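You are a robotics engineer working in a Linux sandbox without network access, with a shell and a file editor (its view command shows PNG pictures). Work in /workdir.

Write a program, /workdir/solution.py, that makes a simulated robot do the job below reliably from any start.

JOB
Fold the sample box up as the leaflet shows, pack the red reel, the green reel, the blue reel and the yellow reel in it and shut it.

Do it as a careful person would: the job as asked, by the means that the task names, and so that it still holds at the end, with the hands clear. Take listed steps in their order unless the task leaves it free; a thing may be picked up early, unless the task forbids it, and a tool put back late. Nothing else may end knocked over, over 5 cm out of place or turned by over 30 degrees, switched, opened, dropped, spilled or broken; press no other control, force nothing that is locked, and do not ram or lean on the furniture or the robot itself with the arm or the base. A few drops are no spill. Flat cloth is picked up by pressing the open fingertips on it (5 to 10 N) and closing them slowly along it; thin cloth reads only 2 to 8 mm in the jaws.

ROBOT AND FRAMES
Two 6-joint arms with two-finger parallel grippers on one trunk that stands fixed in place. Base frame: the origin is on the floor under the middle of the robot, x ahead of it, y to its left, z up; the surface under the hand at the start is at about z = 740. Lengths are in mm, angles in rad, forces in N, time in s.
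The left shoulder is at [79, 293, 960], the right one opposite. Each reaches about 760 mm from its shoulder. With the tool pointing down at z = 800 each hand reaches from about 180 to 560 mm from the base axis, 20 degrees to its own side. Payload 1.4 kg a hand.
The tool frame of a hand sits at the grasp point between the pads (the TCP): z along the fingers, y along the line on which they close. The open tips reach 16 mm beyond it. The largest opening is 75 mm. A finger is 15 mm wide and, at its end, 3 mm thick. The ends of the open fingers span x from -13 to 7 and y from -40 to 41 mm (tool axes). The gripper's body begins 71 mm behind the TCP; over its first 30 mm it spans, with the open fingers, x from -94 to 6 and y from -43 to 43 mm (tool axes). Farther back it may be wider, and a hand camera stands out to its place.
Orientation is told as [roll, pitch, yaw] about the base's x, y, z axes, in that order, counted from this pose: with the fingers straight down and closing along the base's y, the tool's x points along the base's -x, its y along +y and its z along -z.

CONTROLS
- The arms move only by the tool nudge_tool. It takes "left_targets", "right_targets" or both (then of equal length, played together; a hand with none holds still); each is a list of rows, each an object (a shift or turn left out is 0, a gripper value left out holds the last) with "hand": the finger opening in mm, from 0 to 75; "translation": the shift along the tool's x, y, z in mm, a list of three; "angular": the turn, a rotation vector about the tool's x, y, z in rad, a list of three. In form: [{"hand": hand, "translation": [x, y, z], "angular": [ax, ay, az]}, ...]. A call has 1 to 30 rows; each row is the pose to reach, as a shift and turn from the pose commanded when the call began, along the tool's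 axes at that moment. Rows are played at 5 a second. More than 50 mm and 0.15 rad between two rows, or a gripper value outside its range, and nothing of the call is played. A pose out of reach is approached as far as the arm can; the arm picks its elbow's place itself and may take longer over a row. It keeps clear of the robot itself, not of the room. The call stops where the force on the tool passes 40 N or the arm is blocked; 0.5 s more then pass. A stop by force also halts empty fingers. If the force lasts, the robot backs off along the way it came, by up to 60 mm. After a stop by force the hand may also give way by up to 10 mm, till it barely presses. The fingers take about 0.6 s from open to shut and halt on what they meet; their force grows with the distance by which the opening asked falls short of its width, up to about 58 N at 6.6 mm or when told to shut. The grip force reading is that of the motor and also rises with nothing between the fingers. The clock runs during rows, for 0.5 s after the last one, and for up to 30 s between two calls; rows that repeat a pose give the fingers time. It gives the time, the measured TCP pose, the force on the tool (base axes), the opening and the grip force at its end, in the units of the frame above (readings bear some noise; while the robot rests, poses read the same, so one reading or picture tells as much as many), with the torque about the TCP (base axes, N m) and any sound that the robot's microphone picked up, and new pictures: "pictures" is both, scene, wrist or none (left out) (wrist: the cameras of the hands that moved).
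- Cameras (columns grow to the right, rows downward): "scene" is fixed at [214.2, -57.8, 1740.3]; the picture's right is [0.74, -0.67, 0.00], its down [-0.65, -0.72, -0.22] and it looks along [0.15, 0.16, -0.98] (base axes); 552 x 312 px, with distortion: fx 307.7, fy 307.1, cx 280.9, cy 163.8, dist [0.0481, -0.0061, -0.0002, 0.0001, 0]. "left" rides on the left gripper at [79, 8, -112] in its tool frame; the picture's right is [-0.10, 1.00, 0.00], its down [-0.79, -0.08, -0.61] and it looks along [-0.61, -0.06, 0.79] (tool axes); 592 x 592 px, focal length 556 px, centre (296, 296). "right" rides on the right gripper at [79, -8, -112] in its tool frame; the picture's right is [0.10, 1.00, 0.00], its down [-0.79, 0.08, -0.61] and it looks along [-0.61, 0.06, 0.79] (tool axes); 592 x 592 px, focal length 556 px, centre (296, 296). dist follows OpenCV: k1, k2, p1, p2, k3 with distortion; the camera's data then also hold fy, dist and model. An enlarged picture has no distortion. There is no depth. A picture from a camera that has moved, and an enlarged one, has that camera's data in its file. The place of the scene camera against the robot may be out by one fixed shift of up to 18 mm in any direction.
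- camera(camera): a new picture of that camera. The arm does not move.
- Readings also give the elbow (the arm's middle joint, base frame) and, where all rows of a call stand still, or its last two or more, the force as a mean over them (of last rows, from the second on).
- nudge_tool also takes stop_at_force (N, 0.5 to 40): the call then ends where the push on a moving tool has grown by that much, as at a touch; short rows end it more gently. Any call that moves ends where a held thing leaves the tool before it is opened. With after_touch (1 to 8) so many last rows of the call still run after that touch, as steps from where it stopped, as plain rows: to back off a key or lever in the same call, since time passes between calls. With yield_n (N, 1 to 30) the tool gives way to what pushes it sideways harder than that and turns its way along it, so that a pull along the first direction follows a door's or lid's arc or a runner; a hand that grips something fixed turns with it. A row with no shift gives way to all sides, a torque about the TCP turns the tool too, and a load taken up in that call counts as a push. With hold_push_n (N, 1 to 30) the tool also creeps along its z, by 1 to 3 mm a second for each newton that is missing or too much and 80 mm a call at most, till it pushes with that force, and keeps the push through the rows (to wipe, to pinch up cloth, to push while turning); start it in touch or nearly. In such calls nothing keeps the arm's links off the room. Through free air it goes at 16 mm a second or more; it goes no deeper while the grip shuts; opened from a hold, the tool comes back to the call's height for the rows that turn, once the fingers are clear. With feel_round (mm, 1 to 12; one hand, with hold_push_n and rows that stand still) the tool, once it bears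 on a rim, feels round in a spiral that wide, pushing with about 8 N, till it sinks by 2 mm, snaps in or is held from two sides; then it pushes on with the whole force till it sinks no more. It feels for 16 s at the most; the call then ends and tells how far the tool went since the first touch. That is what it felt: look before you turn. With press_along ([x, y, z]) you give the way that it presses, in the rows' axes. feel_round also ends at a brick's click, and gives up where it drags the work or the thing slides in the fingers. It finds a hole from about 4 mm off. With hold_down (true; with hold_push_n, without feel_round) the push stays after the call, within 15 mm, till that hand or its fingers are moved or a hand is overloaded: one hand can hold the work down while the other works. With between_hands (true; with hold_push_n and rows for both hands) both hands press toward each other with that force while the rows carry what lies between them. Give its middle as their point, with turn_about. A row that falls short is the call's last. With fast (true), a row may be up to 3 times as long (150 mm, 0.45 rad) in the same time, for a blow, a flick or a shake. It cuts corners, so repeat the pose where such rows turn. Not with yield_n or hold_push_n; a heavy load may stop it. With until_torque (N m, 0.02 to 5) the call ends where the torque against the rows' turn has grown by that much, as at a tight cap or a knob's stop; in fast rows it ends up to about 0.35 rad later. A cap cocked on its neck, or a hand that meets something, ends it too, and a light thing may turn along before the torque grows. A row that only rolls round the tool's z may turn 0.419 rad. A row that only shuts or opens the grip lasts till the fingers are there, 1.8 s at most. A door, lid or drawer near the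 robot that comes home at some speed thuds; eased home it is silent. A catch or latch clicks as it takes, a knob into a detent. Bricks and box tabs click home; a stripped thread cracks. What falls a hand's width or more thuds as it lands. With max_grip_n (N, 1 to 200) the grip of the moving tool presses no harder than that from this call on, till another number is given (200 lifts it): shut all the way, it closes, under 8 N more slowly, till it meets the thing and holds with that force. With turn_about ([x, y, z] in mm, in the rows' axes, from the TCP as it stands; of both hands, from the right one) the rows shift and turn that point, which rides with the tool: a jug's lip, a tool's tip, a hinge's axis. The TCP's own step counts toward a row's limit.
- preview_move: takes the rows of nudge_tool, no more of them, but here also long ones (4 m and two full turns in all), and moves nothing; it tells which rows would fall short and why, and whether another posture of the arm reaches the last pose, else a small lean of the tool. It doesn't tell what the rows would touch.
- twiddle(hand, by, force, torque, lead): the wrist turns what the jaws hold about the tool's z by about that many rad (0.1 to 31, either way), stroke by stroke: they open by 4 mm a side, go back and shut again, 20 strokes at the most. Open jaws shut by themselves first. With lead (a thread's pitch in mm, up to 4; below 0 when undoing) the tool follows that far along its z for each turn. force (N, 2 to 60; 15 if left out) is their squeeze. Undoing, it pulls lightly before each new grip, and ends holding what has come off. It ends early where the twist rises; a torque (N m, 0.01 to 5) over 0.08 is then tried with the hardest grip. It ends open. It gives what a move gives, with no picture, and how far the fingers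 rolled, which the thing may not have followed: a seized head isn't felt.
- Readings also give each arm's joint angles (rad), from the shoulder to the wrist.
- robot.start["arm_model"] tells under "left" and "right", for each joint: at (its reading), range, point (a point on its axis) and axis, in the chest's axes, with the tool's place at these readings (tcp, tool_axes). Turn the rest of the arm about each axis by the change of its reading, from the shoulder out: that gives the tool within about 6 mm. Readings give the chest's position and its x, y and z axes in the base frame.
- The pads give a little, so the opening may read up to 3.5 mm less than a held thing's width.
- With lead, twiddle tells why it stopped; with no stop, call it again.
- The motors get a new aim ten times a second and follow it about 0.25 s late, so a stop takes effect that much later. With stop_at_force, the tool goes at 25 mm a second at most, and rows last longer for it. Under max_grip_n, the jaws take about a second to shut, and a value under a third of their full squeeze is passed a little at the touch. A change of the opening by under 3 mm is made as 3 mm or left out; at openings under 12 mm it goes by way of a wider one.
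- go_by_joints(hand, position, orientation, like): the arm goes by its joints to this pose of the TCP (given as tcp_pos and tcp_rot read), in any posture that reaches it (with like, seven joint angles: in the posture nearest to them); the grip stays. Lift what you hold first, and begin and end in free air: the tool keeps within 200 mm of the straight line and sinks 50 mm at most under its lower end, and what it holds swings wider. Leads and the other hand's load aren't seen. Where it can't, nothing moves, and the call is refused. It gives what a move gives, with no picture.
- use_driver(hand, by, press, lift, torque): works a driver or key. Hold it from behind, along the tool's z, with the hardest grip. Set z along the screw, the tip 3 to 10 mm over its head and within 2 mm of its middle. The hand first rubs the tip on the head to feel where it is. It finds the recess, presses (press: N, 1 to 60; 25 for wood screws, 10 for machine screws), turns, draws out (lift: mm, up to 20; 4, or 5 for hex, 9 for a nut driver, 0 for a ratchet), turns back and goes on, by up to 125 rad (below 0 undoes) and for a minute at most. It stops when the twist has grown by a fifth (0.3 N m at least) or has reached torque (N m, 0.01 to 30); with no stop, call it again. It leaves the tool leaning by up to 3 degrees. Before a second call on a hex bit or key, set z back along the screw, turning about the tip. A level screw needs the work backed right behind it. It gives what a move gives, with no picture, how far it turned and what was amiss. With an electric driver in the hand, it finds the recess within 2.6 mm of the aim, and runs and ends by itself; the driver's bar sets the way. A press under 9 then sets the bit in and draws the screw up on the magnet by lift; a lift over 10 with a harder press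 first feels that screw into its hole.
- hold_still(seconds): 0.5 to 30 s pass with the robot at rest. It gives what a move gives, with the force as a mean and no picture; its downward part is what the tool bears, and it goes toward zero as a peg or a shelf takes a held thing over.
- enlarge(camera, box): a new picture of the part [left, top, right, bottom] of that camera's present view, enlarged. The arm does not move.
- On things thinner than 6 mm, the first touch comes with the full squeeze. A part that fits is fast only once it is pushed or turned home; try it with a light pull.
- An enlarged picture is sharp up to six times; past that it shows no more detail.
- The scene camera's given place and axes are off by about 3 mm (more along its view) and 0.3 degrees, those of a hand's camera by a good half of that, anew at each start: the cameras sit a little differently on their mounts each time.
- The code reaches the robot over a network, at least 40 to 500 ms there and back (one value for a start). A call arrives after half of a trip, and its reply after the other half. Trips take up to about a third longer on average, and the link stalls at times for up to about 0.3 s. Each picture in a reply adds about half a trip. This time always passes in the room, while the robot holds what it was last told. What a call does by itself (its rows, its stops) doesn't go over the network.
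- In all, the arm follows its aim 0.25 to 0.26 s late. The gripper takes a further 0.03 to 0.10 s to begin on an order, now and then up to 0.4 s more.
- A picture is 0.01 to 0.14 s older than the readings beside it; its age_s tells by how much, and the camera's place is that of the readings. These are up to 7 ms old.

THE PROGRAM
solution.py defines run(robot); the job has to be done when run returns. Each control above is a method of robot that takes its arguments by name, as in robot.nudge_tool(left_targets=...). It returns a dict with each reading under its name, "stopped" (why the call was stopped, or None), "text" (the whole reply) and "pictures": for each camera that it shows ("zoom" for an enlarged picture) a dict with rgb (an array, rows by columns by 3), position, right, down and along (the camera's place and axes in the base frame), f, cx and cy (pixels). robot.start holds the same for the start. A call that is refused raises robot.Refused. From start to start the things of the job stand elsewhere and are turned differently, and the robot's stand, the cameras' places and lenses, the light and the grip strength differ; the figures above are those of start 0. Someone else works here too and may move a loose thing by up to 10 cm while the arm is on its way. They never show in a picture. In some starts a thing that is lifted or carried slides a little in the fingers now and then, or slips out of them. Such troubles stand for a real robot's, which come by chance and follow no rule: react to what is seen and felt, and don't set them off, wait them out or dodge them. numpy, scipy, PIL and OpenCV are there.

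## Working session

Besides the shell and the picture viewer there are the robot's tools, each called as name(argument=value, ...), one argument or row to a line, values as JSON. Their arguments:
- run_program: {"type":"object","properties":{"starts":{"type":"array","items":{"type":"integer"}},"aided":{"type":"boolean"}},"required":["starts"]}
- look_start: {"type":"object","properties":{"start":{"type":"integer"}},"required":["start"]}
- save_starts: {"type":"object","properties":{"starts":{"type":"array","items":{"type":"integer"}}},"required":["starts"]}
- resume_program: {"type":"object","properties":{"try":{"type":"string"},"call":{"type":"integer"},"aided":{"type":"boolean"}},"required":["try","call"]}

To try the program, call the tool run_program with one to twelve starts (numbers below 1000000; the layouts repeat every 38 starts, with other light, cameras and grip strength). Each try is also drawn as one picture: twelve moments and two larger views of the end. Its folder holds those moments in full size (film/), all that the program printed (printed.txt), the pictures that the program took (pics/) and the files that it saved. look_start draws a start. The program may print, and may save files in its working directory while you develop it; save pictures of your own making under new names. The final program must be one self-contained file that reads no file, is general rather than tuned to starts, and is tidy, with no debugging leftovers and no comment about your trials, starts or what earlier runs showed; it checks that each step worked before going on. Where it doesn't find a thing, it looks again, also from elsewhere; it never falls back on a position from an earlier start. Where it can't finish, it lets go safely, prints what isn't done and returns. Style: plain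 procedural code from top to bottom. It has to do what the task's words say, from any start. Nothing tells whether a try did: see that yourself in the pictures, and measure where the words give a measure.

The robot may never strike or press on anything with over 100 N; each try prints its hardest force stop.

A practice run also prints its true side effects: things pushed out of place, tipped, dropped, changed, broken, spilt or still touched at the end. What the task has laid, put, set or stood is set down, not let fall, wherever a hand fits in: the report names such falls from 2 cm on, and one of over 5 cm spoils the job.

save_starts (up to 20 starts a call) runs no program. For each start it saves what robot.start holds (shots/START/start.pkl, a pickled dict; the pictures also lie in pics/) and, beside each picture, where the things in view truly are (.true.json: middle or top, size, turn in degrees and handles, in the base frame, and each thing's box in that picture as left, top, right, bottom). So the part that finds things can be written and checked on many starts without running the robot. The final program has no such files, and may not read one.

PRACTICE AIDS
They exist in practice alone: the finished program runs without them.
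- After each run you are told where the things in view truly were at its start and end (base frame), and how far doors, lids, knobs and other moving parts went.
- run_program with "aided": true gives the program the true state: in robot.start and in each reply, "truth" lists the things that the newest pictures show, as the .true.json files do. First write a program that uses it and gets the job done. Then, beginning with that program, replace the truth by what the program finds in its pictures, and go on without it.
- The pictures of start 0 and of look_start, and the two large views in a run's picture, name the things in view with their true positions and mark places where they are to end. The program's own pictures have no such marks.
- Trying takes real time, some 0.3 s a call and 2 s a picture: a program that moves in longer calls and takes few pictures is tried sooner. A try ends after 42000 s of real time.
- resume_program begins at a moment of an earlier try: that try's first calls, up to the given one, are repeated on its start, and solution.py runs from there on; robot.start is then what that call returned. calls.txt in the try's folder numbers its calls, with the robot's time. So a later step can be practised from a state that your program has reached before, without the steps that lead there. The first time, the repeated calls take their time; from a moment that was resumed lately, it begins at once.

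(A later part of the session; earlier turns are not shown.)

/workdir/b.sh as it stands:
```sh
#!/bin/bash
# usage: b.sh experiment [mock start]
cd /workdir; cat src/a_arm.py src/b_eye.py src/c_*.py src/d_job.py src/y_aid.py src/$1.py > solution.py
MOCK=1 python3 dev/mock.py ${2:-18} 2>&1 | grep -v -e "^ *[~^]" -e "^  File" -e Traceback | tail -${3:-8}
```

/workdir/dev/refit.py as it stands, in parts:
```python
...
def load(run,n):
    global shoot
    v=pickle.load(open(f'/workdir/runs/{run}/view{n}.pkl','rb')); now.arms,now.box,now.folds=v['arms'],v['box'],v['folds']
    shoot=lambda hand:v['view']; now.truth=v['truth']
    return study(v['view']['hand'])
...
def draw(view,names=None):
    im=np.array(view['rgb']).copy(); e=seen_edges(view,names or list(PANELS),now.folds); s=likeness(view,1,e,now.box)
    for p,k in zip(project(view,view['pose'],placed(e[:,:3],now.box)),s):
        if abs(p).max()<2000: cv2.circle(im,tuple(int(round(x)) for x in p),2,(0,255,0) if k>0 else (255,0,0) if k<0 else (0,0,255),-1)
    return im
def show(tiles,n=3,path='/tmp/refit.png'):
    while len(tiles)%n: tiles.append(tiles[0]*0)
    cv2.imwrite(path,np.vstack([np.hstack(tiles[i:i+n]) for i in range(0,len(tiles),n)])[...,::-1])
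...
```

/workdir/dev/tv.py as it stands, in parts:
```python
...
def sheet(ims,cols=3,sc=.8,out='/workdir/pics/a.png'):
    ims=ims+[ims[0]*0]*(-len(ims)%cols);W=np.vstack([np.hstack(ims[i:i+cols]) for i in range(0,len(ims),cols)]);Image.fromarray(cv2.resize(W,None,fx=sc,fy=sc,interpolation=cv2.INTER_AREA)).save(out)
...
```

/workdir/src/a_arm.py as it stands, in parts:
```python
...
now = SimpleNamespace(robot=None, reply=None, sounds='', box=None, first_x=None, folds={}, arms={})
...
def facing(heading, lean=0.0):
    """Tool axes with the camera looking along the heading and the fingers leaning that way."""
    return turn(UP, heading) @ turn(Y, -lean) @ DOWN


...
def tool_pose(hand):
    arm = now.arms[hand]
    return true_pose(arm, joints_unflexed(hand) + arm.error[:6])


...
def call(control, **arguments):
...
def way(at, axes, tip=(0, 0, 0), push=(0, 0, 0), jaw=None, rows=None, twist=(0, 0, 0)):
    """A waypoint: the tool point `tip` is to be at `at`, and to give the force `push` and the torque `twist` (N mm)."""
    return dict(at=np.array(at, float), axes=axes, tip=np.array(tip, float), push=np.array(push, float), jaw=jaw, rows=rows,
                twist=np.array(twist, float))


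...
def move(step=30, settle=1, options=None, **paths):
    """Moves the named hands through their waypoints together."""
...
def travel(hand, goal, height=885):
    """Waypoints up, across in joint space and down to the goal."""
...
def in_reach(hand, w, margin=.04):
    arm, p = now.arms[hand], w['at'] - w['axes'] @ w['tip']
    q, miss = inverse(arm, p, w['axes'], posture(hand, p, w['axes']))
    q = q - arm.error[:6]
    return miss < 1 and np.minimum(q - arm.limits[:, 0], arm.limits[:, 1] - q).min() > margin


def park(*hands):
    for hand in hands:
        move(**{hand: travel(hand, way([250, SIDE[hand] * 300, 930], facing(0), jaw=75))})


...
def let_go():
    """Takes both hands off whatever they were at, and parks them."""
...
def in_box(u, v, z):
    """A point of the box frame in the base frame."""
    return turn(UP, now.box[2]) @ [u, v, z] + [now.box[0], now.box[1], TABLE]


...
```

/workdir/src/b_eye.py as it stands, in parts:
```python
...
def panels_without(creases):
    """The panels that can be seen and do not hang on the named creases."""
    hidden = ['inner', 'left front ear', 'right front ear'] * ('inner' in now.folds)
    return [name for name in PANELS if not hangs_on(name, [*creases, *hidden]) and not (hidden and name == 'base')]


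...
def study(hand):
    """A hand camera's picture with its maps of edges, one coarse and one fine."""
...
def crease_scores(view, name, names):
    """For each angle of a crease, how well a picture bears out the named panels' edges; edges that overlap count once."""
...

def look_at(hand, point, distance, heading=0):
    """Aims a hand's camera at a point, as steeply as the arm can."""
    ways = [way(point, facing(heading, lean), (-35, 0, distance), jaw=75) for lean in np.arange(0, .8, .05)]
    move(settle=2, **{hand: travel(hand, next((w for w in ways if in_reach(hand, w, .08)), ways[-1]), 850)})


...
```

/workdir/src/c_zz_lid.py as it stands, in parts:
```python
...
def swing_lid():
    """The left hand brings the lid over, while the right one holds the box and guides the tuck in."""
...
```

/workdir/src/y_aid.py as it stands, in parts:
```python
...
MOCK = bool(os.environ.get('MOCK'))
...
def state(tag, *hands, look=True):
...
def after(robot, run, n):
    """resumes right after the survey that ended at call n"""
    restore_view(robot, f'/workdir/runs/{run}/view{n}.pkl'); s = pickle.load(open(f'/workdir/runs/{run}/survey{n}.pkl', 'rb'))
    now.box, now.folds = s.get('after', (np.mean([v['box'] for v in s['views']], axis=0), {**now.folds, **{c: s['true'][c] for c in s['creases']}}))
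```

resume_program(
  try="103_start3",
  call=260,
  aided=true,
)

```text
start 3: the program ran to its end; ended at 2204 s after 703 calls; force stops 0; side effects: none; picture: runs/105_start3/film.png
truly, at the start (base frame, mm): sample box middle [421.0, 24.0, 741.0], turned -106.0 degrees; reel middle [497.0, 382.0, 754.0], turned -3.0 degrees; sample box inside top [423.0, 24.0, 743.0], turned -106.0 degrees; reel middle [502.0, 472.0, 754.0], turned -3.0 degrees; reel middle [479.0, -225.0, 754.0], turned -111.0 degrees; reel middle [563.0, -257.0, 754.0], turned -111.0 degrees; sample box right front ear middle [298.0, -50.0, 741.0], turned to -0.0 degrees (shut 90.0, open 0.0); sample box right side middle [392.0, -77.0, 741.0], turned to -0.0 degrees (shut 90.0, open 0.0); sample box left front ear middle [357.0, 153.0, 741.0], turned to -0.0 degrees (shut 90.0, open 0.0); sample box front wall middle [329.0, 51.0, 741.0], turned to -0.0 degrees (shut 90.0, open 0.0); sample box right back ear middle [483.0, -104.0, 741.0], turned to 0.0 degrees (shut 90.0, open 0.0); sample box wall top middle [303.0, 59.0, 741.0], turned to -0.0 degrees (shut 90.0, open 0.0); sample box inner wall middle [277.0, 66.0, 741.0], turned to 0.0 degrees (shut 90.0, open 0.0); sample box left side middle [451.0, 126.0, 741.0], turned to -0.0 degrees (shut 90.0, open 0.0); sample box back wall middle [513.0, -3.0, 741.0], turned to -0.0 degrees (shut 90.0, open 0.0); second sample tray middle [521.0, -241.0, 746.0], turned -111.0 degrees
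truly, at the end (base frame, mm): sample box middle [369.0, 18.0, 741.0], turned -81.0 degrees; reel middle [404.0, 59.0, 753.0], turned -3.0 degrees; sample box inside top [371.0, 19.0, 743.0], turned -81.0 degrees; reel middle [350.0, 51.0, 753.0], turned 30.0 degrees; reel middle [409.0, -5.0, 753.0], turned -110.0 degrees; reel middle [356.0, -14.0, 753.0], turned -106.0 degrees; sample box left side middle [356.0, 99.0, 766.0], turned to 89.5 degrees (shut 90.0, open 0.0); sample box right side middle [382.0, -62.0, 766.0], turned to 89.0 degrees (shut 90.0, open 0.0); second sample tray middle [520.0, -244.0, 746.0], turned -110.0 degrees; sample box left back ear middle [428.0, 83.0, 766.0], turned to 89.4 degrees (shut 90.0, open 0.0); sample box wall top middle [301.0, 8.0, 790.0], turned to 86.8 degrees (shut 90.0, open 0.0); sample box left lid wing middle [498.0, 117.0, 823.0], turned to 90.1 degrees (shut 90.0, open 0.0); sample box inner wall middle [305.0, 8.0, 766.0], turned to 92.3 degrees (shut 90.0, open 0.0); first sample tray middle [500.0, 427.0, 746.0], turned -3.0 degrees; sample box right back ear middle [446.0, -25.0, 766.0], turned to 89.0 degrees (shut 90.0, open 0.0); sample box right lid wing middle [523.0, -37.0, 823.0], turned to 82.3 degrees (shut 90.0, open 0.0)
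truly, parts that move: sample box right front ear turns from 90 (shut) to 0 (open) degrees: -0 at the start, -0 to 119.8 on the way, 89.4 at the end; sample box right side turns from 90 (shut) to 0 (open) degrees: -0 at the start, -0 to 91.3 on the way, 89 at the end; sample box left front ear turns from 90 (shut) to 0 (open) degrees: -0 at the start, -0 to 91.6 on the way, 89.6 at the end; sample box front wall turns from 90 (shut) to 0 (open) degrees: -0 at the start, -0 to 90.7 on the way, 89.4 at the end; sample box right back ear turns from 90 (shut) to 0 (open) degrees: 0 at the start, 0 to 93.7 on the way, 89 at the end; sample box wall top turns from 90 (shut) to 0 (open) degrees: -0 at the start, -0 to 98.1 on the way, 86.8 at the end; sample box inner wall turns from 90 (shut) to 0 (open) degrees: 0 at the start, 0 to 107.7 on the way, 92.3 at the end; sample box left side turns from 90 (shut) to 0 (open) degrees: -0 at the start, -0 to 92 on the way, 89.5 at the end
 r 258,2,0 err 5.8,-2.0,-1.6 rw=3(0) 2 
    break_crease #531 | 253,4,742 y2 t0 rw=5 
  see #535 r 258,2,1 err 4.8,-1.7,-0.9 rw=7(5) 2 
    break_crease #542 | 253,5,742 y2 t0 rw=26 
  see #546 r 257,3,1 err 4.2,-1.9,-0.5 rw=27(26) 2 
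    sweep #578 | 253,5,742 y3 t0 rw=92 
  see #584 r 258,3,1 err 4.9,-2.1,-1.5 rw=93(92) 2 
== 9 crease the back wall #585
  see #589 l 258,1,2 err 5.4,-4.4,-1.5  2 
  see #599 l 356,2,0 err 2.0,-5.8,-0.8  2 
  see #603 l 359,1,1 err 4.6,-6.5,-0.5 back=1(-0) 2 
  see #607 l 356,3,0 err 2.2,-5.4,-0.7  2 
  see #642 l 357,3,0 err 2.7,-6.0,-0.7  2 
  see #646 l 359,2,1 err 5.1,-7.0,-0.2 back=38(35) 2 
== 10 pack the red reel #647
  see #651 l 356,3,0 err 2.4,-5.9,-0.5  2 
  see #667 l 357,3,1 err 3.1,-5.7,-0.5  2 
== 11 pack the green reel #668
  see #672 l 356,3,1 err 2.3,-5.9,-0.3  2 
  see #687 l 356,3,0 err 2.1,-5.7,-0.9  2 
  see #703 l 359,2,1 err 3.1,-5.5,-1.2  2 
== 12 pack the blue reel #704
  see #708 r 359,4,0 err 2.9,-3.6,-1.6  2 
  see #722 r 359,4,0 err 3.0,-4.1,-1.6  2 
== 13 pack the yellow reel #723
  see #727 r 360,4,0 err 3.6,-3.8,-1.6  2 
  see #741 r 360,4,0 err 3.5,-4.0,-1.9  2 
== 14 shut the lid #742
  see #746 l 360,2,0 err 3.9,-6.1,-1.6  2 
  see #756 l 369,0,-0 err 2.0,-5.7,-1.3  2 
  see #760 l 376,-2,-1 err 8.5,-7.5,-2.0 back=16(35) 2 
  WRONG back
Trying to shut the lid: the lid has caught on something.
  see #794 l 360,7,6 err 3.3,-5.9,-1.7  2 
  see #804 l 373,2,-0 err 3.6,-6.7,-1.0  2 
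  see #808 l 378,2,-0 err 9.0,-7.4,-1.2 back=16(35) 2 
  WRONG back
    push_lid #833 l e[0,0,0] F[7,-1,0] o62.3 g0 r e[-7,-7,-9] F[0,0,4] o17.4 g1 | 364,8,741 y1 t0 back=47 lbe=89 lid=6 
    push_lid #861 l e[17,-4,14] F[2,2,10] o62.5 g2 r e[-8,-8,-10] F[0,0,4] o17.4 g2 | 360,10,741 y3 t0 back=90 lid=72 tuck=87 
   TEXT 862 ['stopped in row 5 (right hand): the held thing left the tool; the commanded pose is now the measured one']
Trying to shut the lid: the lid has caught on something.
  see #878 l 360,-10,3 err 6.2,-6.2,-2.0  2 
  see #888 l 366,-1,-0 err 4.4,-6.4,-1.1  2 
  see #892 l 371,-2,0 err 9.0,-6.9,-0.9 back=32(32) 2 
    push_lid #919 l e[0,1,0] F[5,-2,0] o61.8 g0 r e[2,5,4] F[-1,0,4] o15.6 g2 | 369,18,741 y9 t0 back=55 lid=57 rbe=89 rw=82 tuck=82 
    push_lid #947 l e[0,0,1] F[0,2,1] o61.8 g0 r e[2,6,5] F[1,0,5] o15.6 g2 | 369,18,741 y9 t0 back=17 lid=38 tuck=84 
    push_lid #957 l e[0,0,1] F[0,1,3] o61.8 g0 r e[2,-1,-1] F[-2,1,0] o75.0 g0 | 369,18,741 y9 t0  
    swing_lid #962 | 369,18,741 y9 t0
```

```bash
cd /workdir; head -52 runs/105_start3/printed.txt | cut -c1-170
```

```text
    roll_front #299 r e[0,-1,-2] F[-1,-1,5] o15.2 g0 | 382,6,741 y1 t0 front=84 inner=37 lbe=93 lfe=89 ls=91 rbe=94 rfe=89 rs=91 top=84 
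    #302 l e[-1,-1,-1] F[0,0,3] o56.6 g0 | 382,6,741 y1 t0  
    #305 l e[-2,0,-4] F[0,0,5] o49.5 g0 | 382,6,741 y1 t0 front=87 top=89 
    #308 l e[-3,0,-4] F[0,0,6] o49.5 g0 | 382,6,741 y1 t0  
    #311 l e[-3,0,-4] F[1,0,5] o49.5 g0 | 382,6,741 y1 t0  
    #314 l e[-1,0,-4] F[-4,2,4] o46.5 g0 | 381,6,741 y1 t0  
    #317 l e[1,0,-3] F[-3,1,4] o41.5 g0 | 379,6,741 y1 t0 ls=89 rs=89 top=92 
    #320 l e[-1,0,-1] F[-1,0,4] o35.8 g3 | 380,6,741 y1 t0 front=90 lfe=91 top=95 
    #323 l e[-1,0,-1] F[2,0,6] o29.9 g2 | 381,5,741 y1 t0 inner=44 top=98 
    #326 l e[0,-1,0] F[2,0,7] o27.2 g2 | 381,5,741 y1 t0 inner=50 
    #329 l e[1,0,1] F[2,1,6] o24.6 g2 | 382,5,741 y1 t0 inner=55 
   TEXT 330 ['stopped in row 2 (left hand): the held thing left the tool; the commanded pose is now the measured one']
    #333 l e[6,-3,0] F[5,0,5] o22.4 g1 | 386,3,742 y2 t0 inner=83 lfe=90 top=79 
    #336 l e[7,-2,0] F[3,0,5] o18.9 g7 | 387,4,741 y2 t0 inner=88 
    #339 l e[9,-3,1] F[2,-1,2] o10.0 g24 | 389,4,741 y2 t0 inner=108 top=72 
    #342 l e[14,-3,1] F[-5,1,8] o11.3 g27 | 393,3,741 y1 t0 inner=103 top=77 
   TEXT 343 ['heard: click, click']
    #345 l e[14,-3,1] F[-5,1,9] o13.3 g29 | 394,3,742 y1 t0 inner=100 top=80 heard: click, click
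    #348 l e[15,-2,1] F[-6,0,8] o15.6 g26 | 395,3,741 y1 t0  
    #351 l e[0,3,0] F[1,0,-2] o33.5 g0 | 381,5,742 y2 t0 inner=98 
    lock_front #352 | 381,5,742 y2 t0  
  see #356 l 384,-1,1 err 3.2,-5.6,-0.7  2 
pressed #360 | 381,5,742 y2 t0 inner=92 top=87 
== 6 fold the tuck up #360
  see #364 l 384,-1,1 err 2.8,-5.8,-0.8  2 
  see #375 l 260,3,0 err 5.2,-2.7,-0.7 tuck=1(0) 2 
    break_crease #382 | 252,5,742 y2 t0 tuck=22 
  see #386 l 257,3,0 err 5.0,-2.3,-1.7 tuck=21(22) 2 
    sweep #413 | 252,5,742 y2 t0 tuck=25 
  see #419 l 257,3,0 err 3.8,-2.5,-1.6 tuck=26(25) 2 
    sweep #447 | 252,5,742 y2 t0 tuck=82 
  see #453 l 257,3,0 err 4.8,-1.7,-1.5 tuck=83(82) 2 
== 7 fold the left wing up #454
  see #458 l 257,3,0 err 4.7,-1.5,-1.5 lw=0(0) 2 
    break_crease #465 | 252,6,742 y2 t0 lw=21 
  see #469 l 257,4,1 err 5.2,-2.0,-1.3 lw=22(21) 2 
    sweep #502 | 252,6,742 y2 t0 lw=91 
  see #508 l 257,4,1 err 4.6,-1.8,-1.4 lw=94(91) 2 
== 8 fold the right wing up #509
  see #513 r 256,5,1 err 4.2,-0.8,-1.2 rw=2(0) 2 
    break_crease #520 | 252,4,742 y2 t0  
  see #524 r 258,2,0 err 5.8,-2.0,-1.6 rw=3(0) 2 
    break_crease #531 | 253,4,742 y2 t0 rw=5 
  see #535 r 258,2,1 err 4.8,-1.7,-0.9 rw=7(5) 2 
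    break_crease #542 | 253,5,742 y2 t0 rw=26 
  see #546 r 257,3,1 err 4.2,-1.9,-0.5 rw=27(26) 2 
    sweep #578 | 253,5,742 y3 t0 rw=92 
  see #584 r 258,3,1 err 4.9,-2.1,-1.5 rw=93(92) 2 
== 9 crease the back wall #585
  see #589 l 258,1,2 err 5.4,-4.4,-1.5  2 
  see #599 l 356,2,0 err 2.0,-5.8,-0.8  2 
  see #603 l 359,1,1 err 4.6,-6.5,-0.5 back=1(-0) 2 
```

View /workdir/runs/105_start3/film.png

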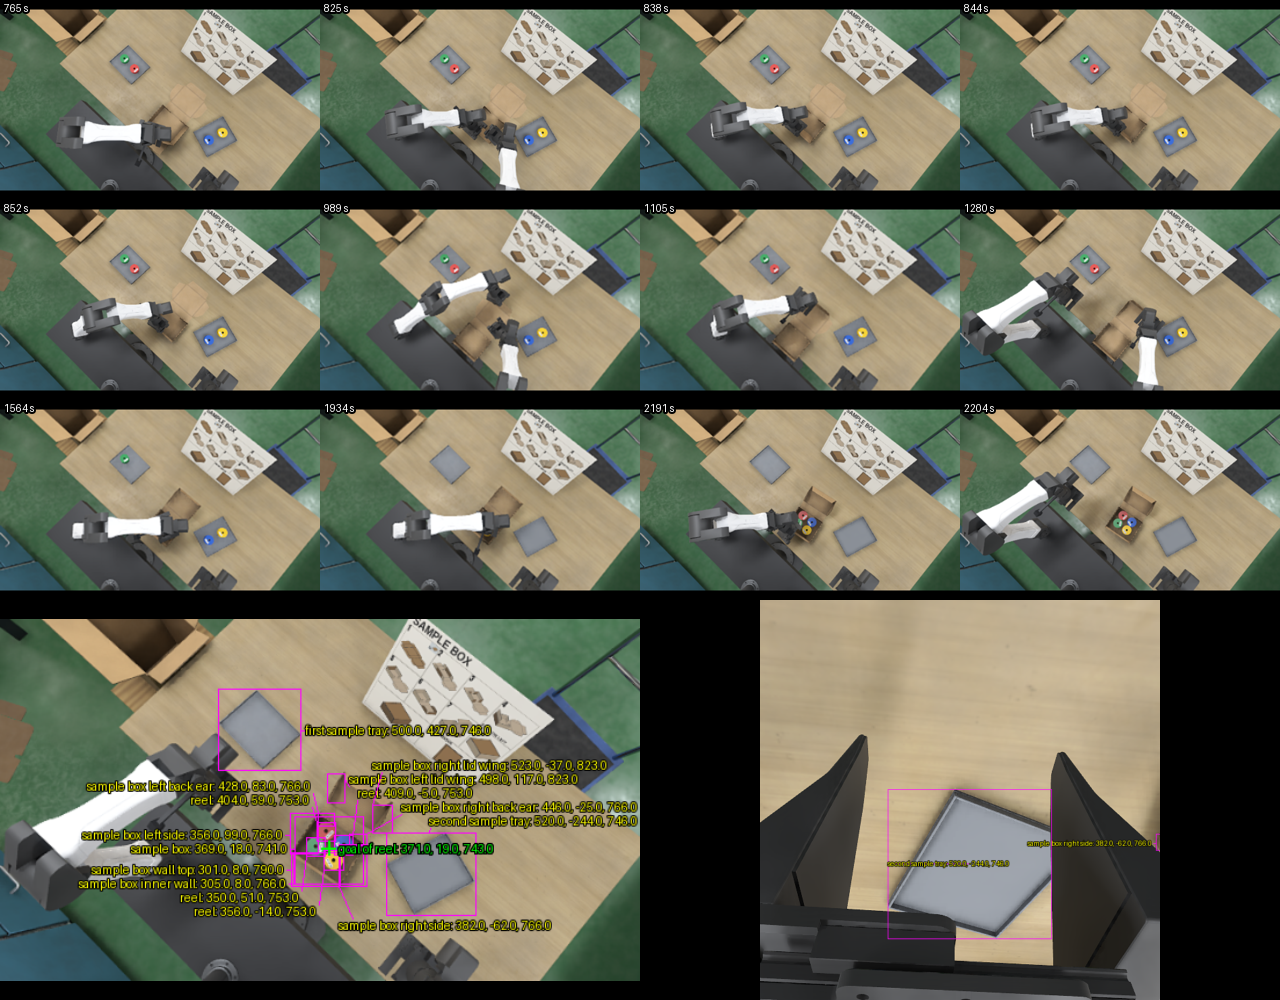

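```bash
cd /workdir && ls runs | tail -18 | tr '\n' ' '; ls runs/092_start7 | head; cut -c1-175 runs/092_start7/printed.txt | tail -32; ls dev/src_old9; sed -n '/^def behind_lid/,$p' dev/src_old9/c_zz_lid.py | cut -c1-190
```

```text
088_start7 089_start7 090_start7 091_start7 092_start7 093_start7 094_start7 095_start7 096_start7 097_start7 098_start3 099_start3 100_start3 101_start3 102_start3 103_start3 104_start3 105_start3 calls.txt
film
film.png
pics
printed.txt
solution.py
w [ -2.  30. 133.] [-0.9 -0.  -0.7] #600 l e[0,-1,0] F[5,-2,1] o61.9 g0 | 364,4,741 y0 t0 lid=39 
w [-26.  40.  92.] [-0.1 -0.1 -1. ] #610 l e[-2,0,-2] F[2,0,3] o61.9 g1 | 363,4,741 y1 t0 lid=66 
guide #612 l e[-1,-1,-2] F[1,-1,2] o61.9 g0 r e[-7,0,-5] F[-5,-2,1] o0.0 g42 | 365,5,741 y2 t0 tuck=109 
CHECKPOINT guide7 call 612
w [-27.  40.  89.] [-0.3  0.4 -0.1] #614 l e[0,0,0] F[1,2,3] o61.9 g1 | 365,5,741 y2 t0 lid=68 
w [-29.  40.  84.] [-0.3  0.4 -0.1] #616 l e[3,0,3] F[1,0,2] o61.9 g0 | 366,5,741 y2 t0 back=89 lid=70 
w [-30.  40.  80.] [-0.3  0.1 -0.8] #618 l e[2,0,1] F[0,0,4] o61.9 g0 | 367,5,741 y3 t0 lid=73 tuck=105 
w [-32.  40.  75.] [-0.4 -0.  -1. ] #620 l e[2,0,2] F[1,0,3] o61.9 g1 | 368,5,741 y4 t0 lid=75 tuck=103 
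w [-33.  40.  70.] [-0.5 -0.2 -1.5] #622 l e[1,1,-1] F[1,0,3] o61.9 g0 back=90 lid=78 tuck=97 
left #624 l e[1,1,-1] F[2,0,3] o61.9 g1 r e[1,-2,-2] F[3,2,-2] o0.0 g42  
w [-35.  40.  66.] [-0.7 -0.1 -1.1] #627 l e[-1,2,-3] F[-1,2,2] o61.9 g0 lid=82 
w [-36.  40.  63.] [-0.8  0.1 -0.3] #629 l e[-1,2,-1] F[2,0,3] o61.9 g0 tuck=96 
w [-38.  40.  59.] [-0.8 -0.2 -0.3] #631 l e[-1,2,-1] F[2,0,3] o61.9 g0 lid=84 
w [-39.  40.  55.] [-0.8 -0.3 -0.3] #633 l e[-1,2,-1] F[0,2,3] o61.9 g0 lid=87 tuck=93 
w [-40.  40.  51.] [-0.8 -0.5 -0.3] #635 l e[-1,1,-1] F[2,0,2] o61.9 g0 lid=88 
pressed #637 l e[-5,4,-8] F[2,0,6] o61.9 g0 lid=92 
CHECKPOINT pressed7 call 637
off #639 l e[2,2,1] F[-1,-1,-2] o61.9 g0 | 369,6,741 y5 t0 back=84 lid=67 tuck=85 
end #643 | 369,6,741 y5 t0  
a_arm.py
b_eye.py
c_steps.py
c_z_front.py
c_zy_reels.py
c_zz_lid.py
e1.py
e2.py
e3.py
e4.py
e5.py
e6.py
e7.py
y_aid.py
def behind_lid(angle, clear=0, up=0, push=0):
    """The far finger's pad behind the lid's far end, with the back wall and the lid turned by so much together."""
    back = min(angle, 90)
    R, shift = panel_pose('lid', {'back': back, 'lid': angle - back})
    end = R @ [250.7, np.interp(angle, [130, 155], [30, 40]), -CARD / 2] + shift
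    down = R @ [-20, 0, 0] if angle > 90 else np.array([0, 0, -np.interp(angle, [45, 80], [14, 20])])
    axes = with_box(facing(-np.pi / 2, np.interp(angle, [30, 80], [.95, .65])))
    return way(in_box(*(end + down + [clear, 0, up])), axes, (4, 31, 16), -UP * push, 62)


def astride_front(jaw, back=0, push=0):
    """The right hand's fingers astride the front wall, leaning so that the far one makes a slide for the tuck."""
    return way(in_box(-66.5, -45, 42), with_box(turn(Y, -.52) @ facing(np.pi / 2, .68)), (6, 0, 16 + back), -UP * push, jaw)


def push_lid(angles):
    """Takes the lid through the angles with the left hand."""
    for angle in angles:
        move(left=dict(behind_lid(angle), push=needed_push('left', 4)))
    state('lid %d' % angle, 'left', 'right')


def shut_lid():
    start = now.folds['back']
    move(step=12, options=dict(max_grip_n=4), right=travel('right', raised(astride_front(30), 35), 850) + [astride_front(30)])
    move(right=[dict(astride_front(17), rows=4), dict(astride_front(17, push=4.5), rows=3)]); state('fork', 'right')
    move(step=15, left=travel('left', behind_lid(start, 14, 50), 915) + [behind_lid(start, 14), behind_lid(start)]); state('behind', 'left', 'right')
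    push_lid(np.arange(start + 3, 90, 3)); push_lid(np.arange(90, 127, 3)); save('over7')
    for a in 129, 141, 150, 159:
        push_lid(np.arange(a, a + 11, 3)[:4 if a in (129, 159) else 3])
    move(step=5, right=[astride_front(17), astride_front(17, 25)]); state('out', 'left', 'right')
    move(right=astride_front(17, 60)); park('right')
    push_lid(np.arange(170, 181, 2)); save('down7')
    move(left=dict(behind_lid(180, push=12), rows=5)); state('pressed', 'left')
    move(left=dict(behind_lid(180, -3), rows=6))
    move(step=3, left=behind_lid(180, -6, 20)); state('off', 'left')
    park('left')
```

```bash
cd /workdir && for r in 093 094 095 096 097; do echo "--- $r"; cut -c1-165 runs/${r}_start7/printed.txt | tail -12; done
```

```text
--- 093
hard #639 l e[-6,4,-7] F[1,0,20] o61.9 g0 | 369,6,741 y5 t0 rfe=90 tuck=88 
waited #646 l e[-5,4,-8] F[0,0,19] o61.9 g0 | 369,6,741 y5 t0  
level #648 l e[-5,6,-9] F[-2,1,0] o61.9 g0 | 369,6,741 y5 t0  
up 5 #654 l e[-3,3,-2] F[0,0,-2] o61.9 g0 | 369,6,741 y5 t0 lbe=90 lid=89 tuck=90 
up 10 #656 l e[-1,2,0] F[0,-1,-2] o61.9 g0 | 369,6,741 y5 t0 lid=86 tuck=91 
up 20 #658 l e[0,3,0] F[0,1,-2] o61.9 g0 | 369,6,741 y5 t0  
up 40 #660 l e[0,3,-1] F[0,0,-3] o61.9 g0 | 369,6,741 y5 t0  
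up 70 #662 l e[0,2,-1] F[1,-2,-3] o61.9 g0 | 369,6,741 y5 t0  
end #666 | 369,6,741 y5 t0  
--- 094
level #641 l e[-6,6,-9] F[-2,2,1] o61.9 g0  
up 5 #643 l e[-3,3,-2] F[0,1,-3] o61.9 g0 lid=89 tuck=90 
up 10 #645 l e[0,1,0] F[1,0,-2] o61.9 g0 lid=87 tuck=91 
up 20 #647 l e[0,3,0] F[0,-1,-3] o61.9 g0  
up 40 #649 l e[0,3,-1] F[-1,-1,-3] o61.9 g0  
again #651 l e[-7,7,-8] F[1,0,5] o61.9 g0 lid=93 tuck=87 
up #656 l e[0,3,-1] F[-1,0,-2] o61.9 g0 lid=86 tuck=91 
again #658 l e[-6,6,-8] F[2,0,4] o61.9 g0 lid=93 tuck=87 
up #663 l e[0,3,0] F[0,0,-2] o61.9 g0 lid=86 tuck=91 
again #665 l e[-6,6,-8] F[0,1,5] o61.9 g0 lid=93 tuck=87 
up #670 l e[-1,3,-1] F[0,0,-3] o61.9 g0 lid=86 tuck=92 
end #674 | 369,6,741 y5 t0 back=87 
--- 095
up #640 l e[0,2,0] F[1,-1,-2] o61.9 g0 | 369,6,741 y5 t0 lid=80 
push 9 #642 l e[-6,6,-8] F[0,0,9] o61.9 g0 lid=93 tuck=87 
up slow=1 #645 l e[0,3,-1] F[-1,0,-2] o61.9 g0 lid=84 tuck=92 
push 12 #647 l e[-3,6,-7] F[0,-1,12] o61.9 g0 lid=93 tuck=87 
up slow=1 #650 l e[-1,2,-1] F[1,0,-3] o61.9 g0 lid=87 tuck=91 
push 6 #652 l e[-4,4,-7] F[0,0,6] o61.9 g0 lid=94 tuck=86 
up slow=0 #655 l e[1,2,0] F[0,0,-2] o61.9 g0 | 369,6,741 y5 t0 lid=78 tuck=89 
end #659 | 369,6,741 y5 t0 tuck=85 
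--- 096
  File "solution.py", line 1154, in shut_lid
    park('left')
    ~~~~^^^^^^^^
  File "solution.py", line 286, in park
    move(**{hand: travel(hand, way([250, SIDE[hand] * 300, 930], facing(0), jaw=75))})
    ~~~~^^^^^^^^^^^^^^^^^^^^^^^^^^^^^^^^^^^^^^^^^^^^^^^^^^^^^^^^^^^^^^^^^^^^^^^^^^^^^^
  File "solution.py", line 212, in move
    play({hand: path[first:first + 30] for hand, path in fine.items()}, options or {})
    ~~~~^^^^^^^^^^^^^^^^^^^^^^^^^^^^^^^^^^^^^^^^^^^^^^^^^^^^^^^^^^^^^^^^^^^^^^^^^^^^^^
  File "solution.py", line 229, in play
    raise Trouble(f"a move was cut short: {reply['stopped'] or 'out of reach'}")
<run_path>.Trouble: a move was cut short: stopped in row 3 (left hand): the held thing left the tool; the commanded pose is now the measured one
--- 097
  File "<frozen runpy>", line 88, in _run_code
  File "solution.py", line 1271, in run
    raise_tuck(); raise_wing('left', 170, 85); save('tuck7'); raise_wing('right', 170, 85); save('flaps7')
    ~~~~~~~~~~^^
  File "solution.py", line 1079, in raise_tuck
    raise_flap(flap('tuck', 'left', (250.7, 40), (-1, 0), 39.5, -np.pi / 2, .65), (160, 0, 110), (150, -50, 14, 40, .7), 135, 58, rolls=(-.1, -.1))
    ~~~~~~~~~~^^^^^^^^^^^^^^^^^^^^^^^^^^^^^^^^^^^^^^^^^^^^^^^^^^^^^^^^^^^^^^^^^^^^^^^^^^^^^^^^^^^^^^^^^^^^^^^^^^^^^^^^^^^^^^^^^^^^^^^^^^^^^^^^^^^^^
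  File "solution.py", line 779, in raise_flap
    raise Trouble(f'the {f.name} does not stay up')
<run_path>.Trouble: the tuck does not stay up
```

```bash
cd /workdir && cat > dev/resurvey.py <<'E'
exec(open('/workdir/dev/refit.py').read().split("if __name__")[0])
def load_survey(run,n):
    global shoot
    s=pickle.load(open(f'/workdir/runs/{run}/survey{n}.pkl','rb')); v=pickle.load(open(f'/workdir/runs/{run}/view{n}.pkl','rb'))
    now.arms,now.folds,now.box=v['arms'],dict(s['folds']),v['box']; views=[]
    for view in s['views']:
        shoot=lambda hand:view; views.append(study(view['hand']))
    return s,views
if __name__=='__main__':
    s,views=load_survey(*sys.argv[1:3]); print(s['creases'],s['folds'],s['true'],s['box']*[1,1,57.3],[v['box']*[1,1,57.3] for v in views])
    for name in s['creases']:
        for v in views:
            sc=crease_scores(v,name,panels_without([]))
            print(name,[(a,round(float(sc[a]),1)) for a in range(116) if sc[a]==sc[max(0,a-3):a+4].max() and sc[a]>0])
    tiles=[]; now.folds.update({c:s['true'][c] for c in s['creases'] if c in s['true']})
    for v in views: now.box=v['box']; tiles.append(draw(v,panels_without([])))
    show(tiles,len(tiles))
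E
python3 dev/resurvey.py 105_start3 760
```

```text
('back',) {'left side': 90, 'right side': 90, 'left front ear': 90, 'left back ear': 93.0, 'right front ear': 90, 'right back ear': 94.0, 'front': 90, 'top': 88, 'inner': 92, 'tuck': 83.0, 'left wing': 94.0, 'right wing': 93.0, 'back': 38.0} {'left back ear': 85.6, 'left wing': 90.1, 'lid': -0.4, 'back': 34.6, 'right back ear': 93.1, 'right wing': 92.4, 'tuck': 82.2, 'left side': 90.1, 'right side': 89.0, 'top': 86.8} [367.   6.   1.] [array([375.71,  -2.06,  -1.15]), array([375.33,  -1.  ,  -0.77])]
back [(14, 1.6), (46, 0.5), (65, 1.2), (74, 0.8)]
back [(16, 7.9), (30, 4.3), (44, 3.8)]
```

View /tmp/refit.png

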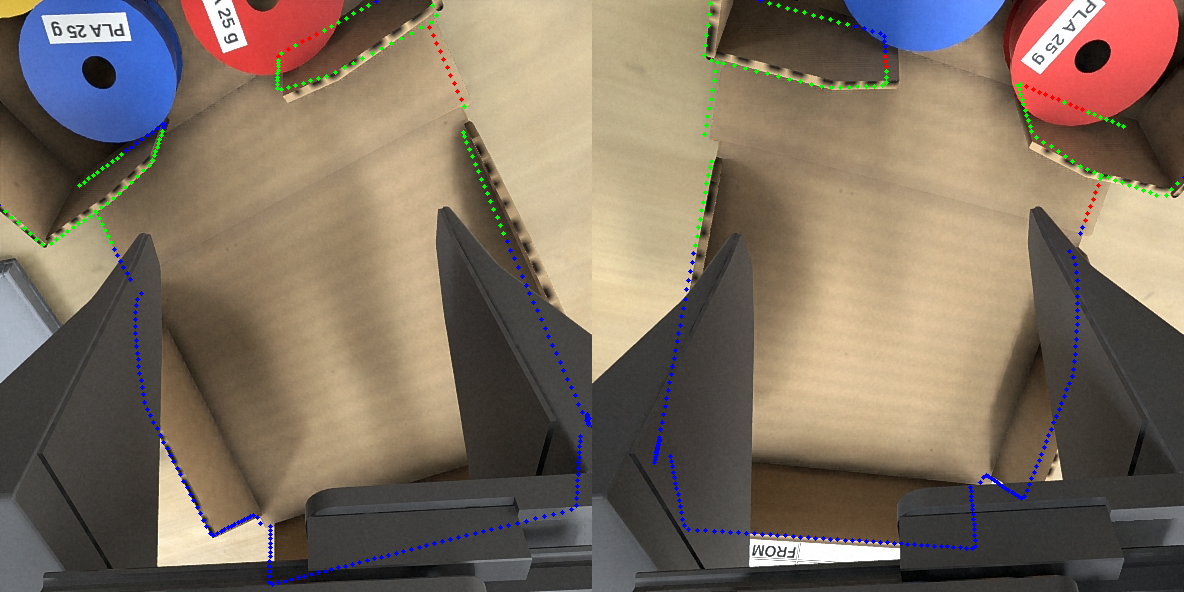

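```bash
cd /workdir && python3 - <<'E'
s=open('src/b_eye.py').read()
s=s.replace('''def look_at(hand, point, distance, heading=0):
    """Aims a hand's camera at a point, as steeply as the arm can."""
    ways = [way(point, facing(heading, lean), (-35, 0, distance), jaw=75) for lean in np.arange(0, .8, .05)]
    move(settle=2, **{hand: travel(hand, next((w for w in ways if in_reach(hand, w, .08)), ways[-1]), 850)})
''','''def look_at(hand, point, distance, heading=0, lean=0):
    """Aims a hand's camera at a point, leaning no more than asked unless the arm needs it."""
    ways = [way(point, facing(heading, lean + more), (-35, 0, distance), jaw=75) for more in np.arange(0, .8, .05)]
    move(settle=2, **{hand: travel(hand, next((w for w in ways if in_reach(hand, w, .08)), ways[-1]), 850)})
''')
open('src/b_eye.py','w').write(s)
E
cat > src/e3.py <<'E'
def looks():
    for u, v, d, h, lean in (70, -30, 220, -1.57, 0), (70, 0, 210, -1.57, .5), (70, 0, 210, -1.1, .5), (70, 0, 210, -2., .5):
        look_at('left', in_box(u, v, 0), d, now.box[2] + h, lean); shoot('left'); print('view', now.count, tool_pose('left')[0].round())
def run(robot):
    after(robot, '105_start3', 756)
    looks(); now.folds['back'] = 35
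    park('left')
    global push_lid
    plain = push_lid
    def push_lid(angles):
        for i, (b, l) in enumerate(angles):
            plain([(b, l)])
            if not MOCK and (l > 50 and i % 2 == 0 or i % 6 == 0):
                now.truth = []
                for c in 'scene', 'left', 'right': call('camera', camera=c)
                state(f'{b},{l}', 'left', 'right', look=False)
    try: swing_lid()
    except Trouble as t:
        print(t); state('x', 'left', 'right'); let_go()
    park('left'); state('end'); looks()
E
./b.sh e3 3 12
```

```text
view 759 [440.  59. 941.]
view 761 [440. 132. 911.]
view 763 [379. 117. 909.]
   room left 763 -1 [572.   3. 720.] [-0.06  1.47  0.35  1.57  0.53 -2.12]
    m=Mock(int(sys.argv[1]));g['run'](m);print('mock ok',m.n,'calls')
    looks(); now.folds['back'] = 35
    look_at('left', in_box(u, v, 0), d, now.box[2] + h, lean); shoot('left'); print('view', now.count, tool_pose('left')[0].round())
    move(settle=2, **{hand: travel(hand, next((w for w in ways if in_reach(hand, w, .08)), ways[-1]), 850)})
    raise Trouble(f'the {hand} hand cannot reach {min(plan, key=lambda row: row.room).goal["at"].round()}')
<run_path>.Trouble: the left hand cannot reach [572.   3. 720.]
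```

```bash
cd /workdir && sed -i 's/(70, 0, 210, -2., .5)/(70, 0, 210, -1.8, .3)/' src/e3.py && ./b.sh e3 3 12
```

```text
view 759 [440.  59. 941.]
view 761 [440. 132. 911.]
view 763 [379. 117. 909.]
view 765 [461.  92. 927.]
view 832 [437.  55. 941.]
view 834 [440. 132. 911.]
view 836 [379. 117. 909.]
view 838 [461.  92. 927.]
mock ok 82 calls
```

resume_program(
  try="105_start3",
  call=756,
  aided=true,
)

```text
start 3: the program ran to its end; ended at 1958 s after 126 calls; force stops 0; side effects: none; picture: runs/106_start3/film.png
truly, at the start (base frame, mm): sample box middle [421.0, 24.0, 741.0], turned -106.0 degrees; reel middle [497.0, 382.0, 754.0], turned -3.0 degrees; sample box inside top [423.0, 24.0, 743.0], turned -106.0 degrees; reel middle [502.0, 472.0, 754.0], turned -3.0 degrees; reel middle [479.0, -225.0, 754.0], turned -111.0 degrees; reel middle [563.0, -257.0, 754.0], turned -111.0 degrees; sample box right front ear middle [298.0, -50.0, 741.0], turned to -0.0 degrees (shut 90.0, open 0.0); sample box right side middle [392.0, -77.0, 741.0], turned to -0.0 degrees (shut 90.0, open 0.0); sample box left front ear middle [357.0, 153.0, 741.0], turned to -0.0 degrees (shut 90.0, open 0.0); sample box front wall middle [329.0, 51.0, 741.0], turned to -0.0 degrees (shut 90.0, open 0.0); sample box right back ear middle [483.0, -104.0, 741.0], turned to 0.0 degrees (shut 90.0, open 0.0); sample box wall top middle [303.0, 59.0, 741.0], turned to -0.0 degrees (shut 90.0, open 0.0); sample box inner wall middle [277.0, 66.0, 741.0], turned to 0.0 degrees (shut 90.0, open 0.0); sample box left side middle [451.0, 126.0, 741.0], turned to -0.0 degrees (shut 90.0, open 0.0); sample box back wall middle [513.0, -3.0, 741.0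], turned to -0.0 degrees (shut 90.0, open 0.0); second sample tray middle [521.0, -241.0, 746.0], turned -111.0 degrees
truly, at the end (base frame, mm): sample box lid middle [365.0, 11.0, 800.0], turned to 84.6 degrees (shut 90.0, open 0.0); sample box left lid wing middle [352.0, 87.0, 782.0], turned to 90.1 degrees (shut 90.0, open 0.0); sample box back wall middle [429.0, 18.0, 766.0], turned to 86.6 degrees (shut 90.0, open 0.0); sample box left side middle [348.0, 92.0, 766.0], turned to 90.0 degrees (shut 90.0, open 0.0); sample box lid flap middle [297.0, 5.0, 790.0], turned to 91.8 degrees (shut 90.0, open 0.0); sample box right lid wing middle [367.0, -65.0, 782.0], turned to 92.3 degrees (shut 90.0, open 0.0); sample box wall top middle [288.0, 4.0, 790.0], turned to 86.8 degrees (shut 90.0, open 0.0); sample box inner wall middle [292.0, 4.0, 766.0], turned to 92.3 degrees (shut 90.0, open 0.0); sample box right side middle [364.0, -71.0, 766.0], turned to 89.7 degrees (shut 90.0, open 0.0); second sample tray middle [520.0, -244.0, 746.0], turned -110.0 degrees; first sample tray middle [500.0, 427.0, 746.0], turned -3.0 degrees; sample box leaflet middle [876.0, 43.0, 873.0], turned -90.0 degrees
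truly, parts that move: sample box right front ear turns from 90 (shut) to 0 (open) degrees: -0 at the start, -0 to 119.8 on the way, 89.6 at the end; sample box right side turns from 90 (shut) to 0 (open) degrees: -0 at the start, -0 to 91.3 on the way, 89.7 at the end; sample box left front ear turns from 90 (shut) to 0 (open) degrees: -0 at the start, -0 to 91.6 on the way, 89.6 at the end; sample box front wall turns from 90 (shut) to 0 (open) degrees: -0 at the start, -0 to 90.7 on the way, 89.4 at the end; sample box right back ear turns from 90 (shut) to 0 (open) degrees: 0 at the start, 0 to 93.7 on the way, 93.1 at the end; sample box wall top turns from 90 (shut) to 0 (open) degrees: -0 at the start, -0 to 98.1 on the way, 86.8 at the end; sample box inner wall turns from 90 (shut) to 0 (open) degrees: 0 at the start, 0 to 107.7 on the way, 92.3 at the end; sample box left side turns from 90 (shut) to 0 (open) degrees: -0 at the start, -0 to 92 on the way, 90 at the end
view 759 [437.  59. 941.]
view 761 [440. 133. 904.]
view 763 [379. 119. 907.]
view 765 [460.  96. 928.]
38,0 #775 l e[-2,-1,0] F[0,1,-2] o62.3 g0 r e[-7,-6,-10] F[1,0,4] o17.8 g3 | 360,4,741 y0 t0 back=38 front=89 inner=92 lbe=86 lw=90 rbe=93 rfe=90 rs=89 rw=92 top=87 tuck=82 
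56,0 #784 l e[-1,1,0] F[7,-1,1] o62.3 g0 r e[-7,-6,-10] F[0,0,4] o17.7 g3 | 360,4,741 y0 t0 lid=2 
74,0 #793 l e[3,0,1] F[8,-2,2] o62.3 g0 r e[-7,-5,-9] F[0,1,5] o17.7 g3 | 360,4,741 y0 t0 lid=4 
90,0 #802 l e[1,0,0] F[6,-1,1] o62.3 g0 r e[-7,-5,-9] F[1,0,5] o17.7 g2 | 359,5,741 y0 t0 lbe=89 ls=90 lid=7 
90,18 #811 l e[2,1,2] F[4,1,-1] o62.3 g1 r e[-8,-5,-10] F[-1,0,4] o17.7 g2 | 358,5,742 y1 t0 back=90 lid=12 
90,36 #820 l e[-1,-1,-1] F[5,-1,0] o62.3 g0 r e[-8,-5,-10] F[0,0,5] o17.7 g3 | 358,6,741 y1 t0 lid=32 
90,54 #829 l e[-1,1,-1] F[5,-2,1] o62.3 g0 r e[-8,-5,-10] F[1,0,5] o17.6 g3 | 358,6,741 y1 t0 lid=51 
90,60 #834 l e[1,2,-1] F[4,0,1] o62.3 g0 r e[-8,-5,-10] F[0,0,5] o17.6 g2 | 358,6,741 y1 t0 lid=57 
90,66 #839 l e[8,-5,7] F[4,0,3] o62.4 g1 r e[-8,-5,-10] F[0,0,4] o17.6 g2 | 358,6,741 y1 t0  
90,72 #844 l e[5,-3,5] F[4,1,6] o62.4 g0 r e[-8,-5,-10] F[0,0,4] o17.6 g2 | 357,6,741 y2 t0 lid=67 tuck=98 
90,78 #849 l e[0,-1,-2] F[1,1,3] o62.4 g0 r e[-8,-5,-10] F[1,1,5] o17.7 g3 | 357,7,741 y2 t0 lid=78 tuck=110 
   TEXT 850 ['stopped in row 5 (right hand): the held thing left the tool; the commanded pose is now the measured one']
90,80 #857 l e[-2,0,0] F[0,-1,1] o62.3 g0 r e[-2,-1,0] F[-2,0,-2] o74.8 g0 | 357,10,741 y6 t0 lid=79 tuck=97 
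90,84 #862 l e[2,-2,4] F[-1,1,2] o62.1 g0 r e[-2,-1,0] F[-2,1,-2] o74.8 g0 | 357,10,741 y6 t0 back=88 lid=83 tuck=94 
90,88 #867 l e[6,-4,6] F[0,1,3] o62.3 g0 r e[-2,-1,0] F[-3,1,-1] o74.8 g0 | 357,10,741 y6 t0 lid=87 tuck=91 
end #874 | 356,11,741 y6 t0 lid=85 
view 876 [446.  55. 973.]
view 878 [451. 123. 929.]
view 880 [391. 113. 927.]
view 882 [471.  91. 959.]
```

```bash
cd /workdir && cat > dev/sheet.py <<'E'
import sys,glob,cv2,numpy as np,pickle
run,cols,size=sys.argv[1],int(sys.argv[2]),int(sys.argv[3]); tiles=[]
for a in sys.argv[4:]:
    if a.startswith('v'): im=np.array(pickle.load(open(f'/workdir/runs/{run}/view{a[1:]}.pkl','rb'))['view']['rgb'])[...,::-1]
    else: im=cv2.imread(glob.glob(f'/workdir/runs/{run}/pics/{a}*.png')[0])
    im=cv2.resize(im,(size,size*im.shape[0]//im.shape[1]),interpolation=cv2.INTER_AREA); im=np.vstack([im,np.zeros((size-len(im),size,3),np.uint8)]); cv2.putText(im,a,(4,16),0,.5,(0,0,255),2); tiles.append(im)
while len(tiles)%cols: tiles.append(tiles[0]*0)
cv2.imwrite('/tmp/sheet.png',np.vstack([np.hstack(tiles[i:i+cols]) for i in range(0,len(tiles),cols)]))
E
ls runs/106_start3/pics | grep right.png | tr '\n' ' '; python3 dev/sheet.py 106_start3 4 420 v759 v761 v763 v765 v876 v878 v880 v882
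```

```text
842_right.png 851_right.png 860_right.png 869_right.png 878_right.png 887_right.png 896_right.png 901_right.png 906_right.png 911_right.png 916_right.png 924_right.png 929_right.png 934_right.png 
```

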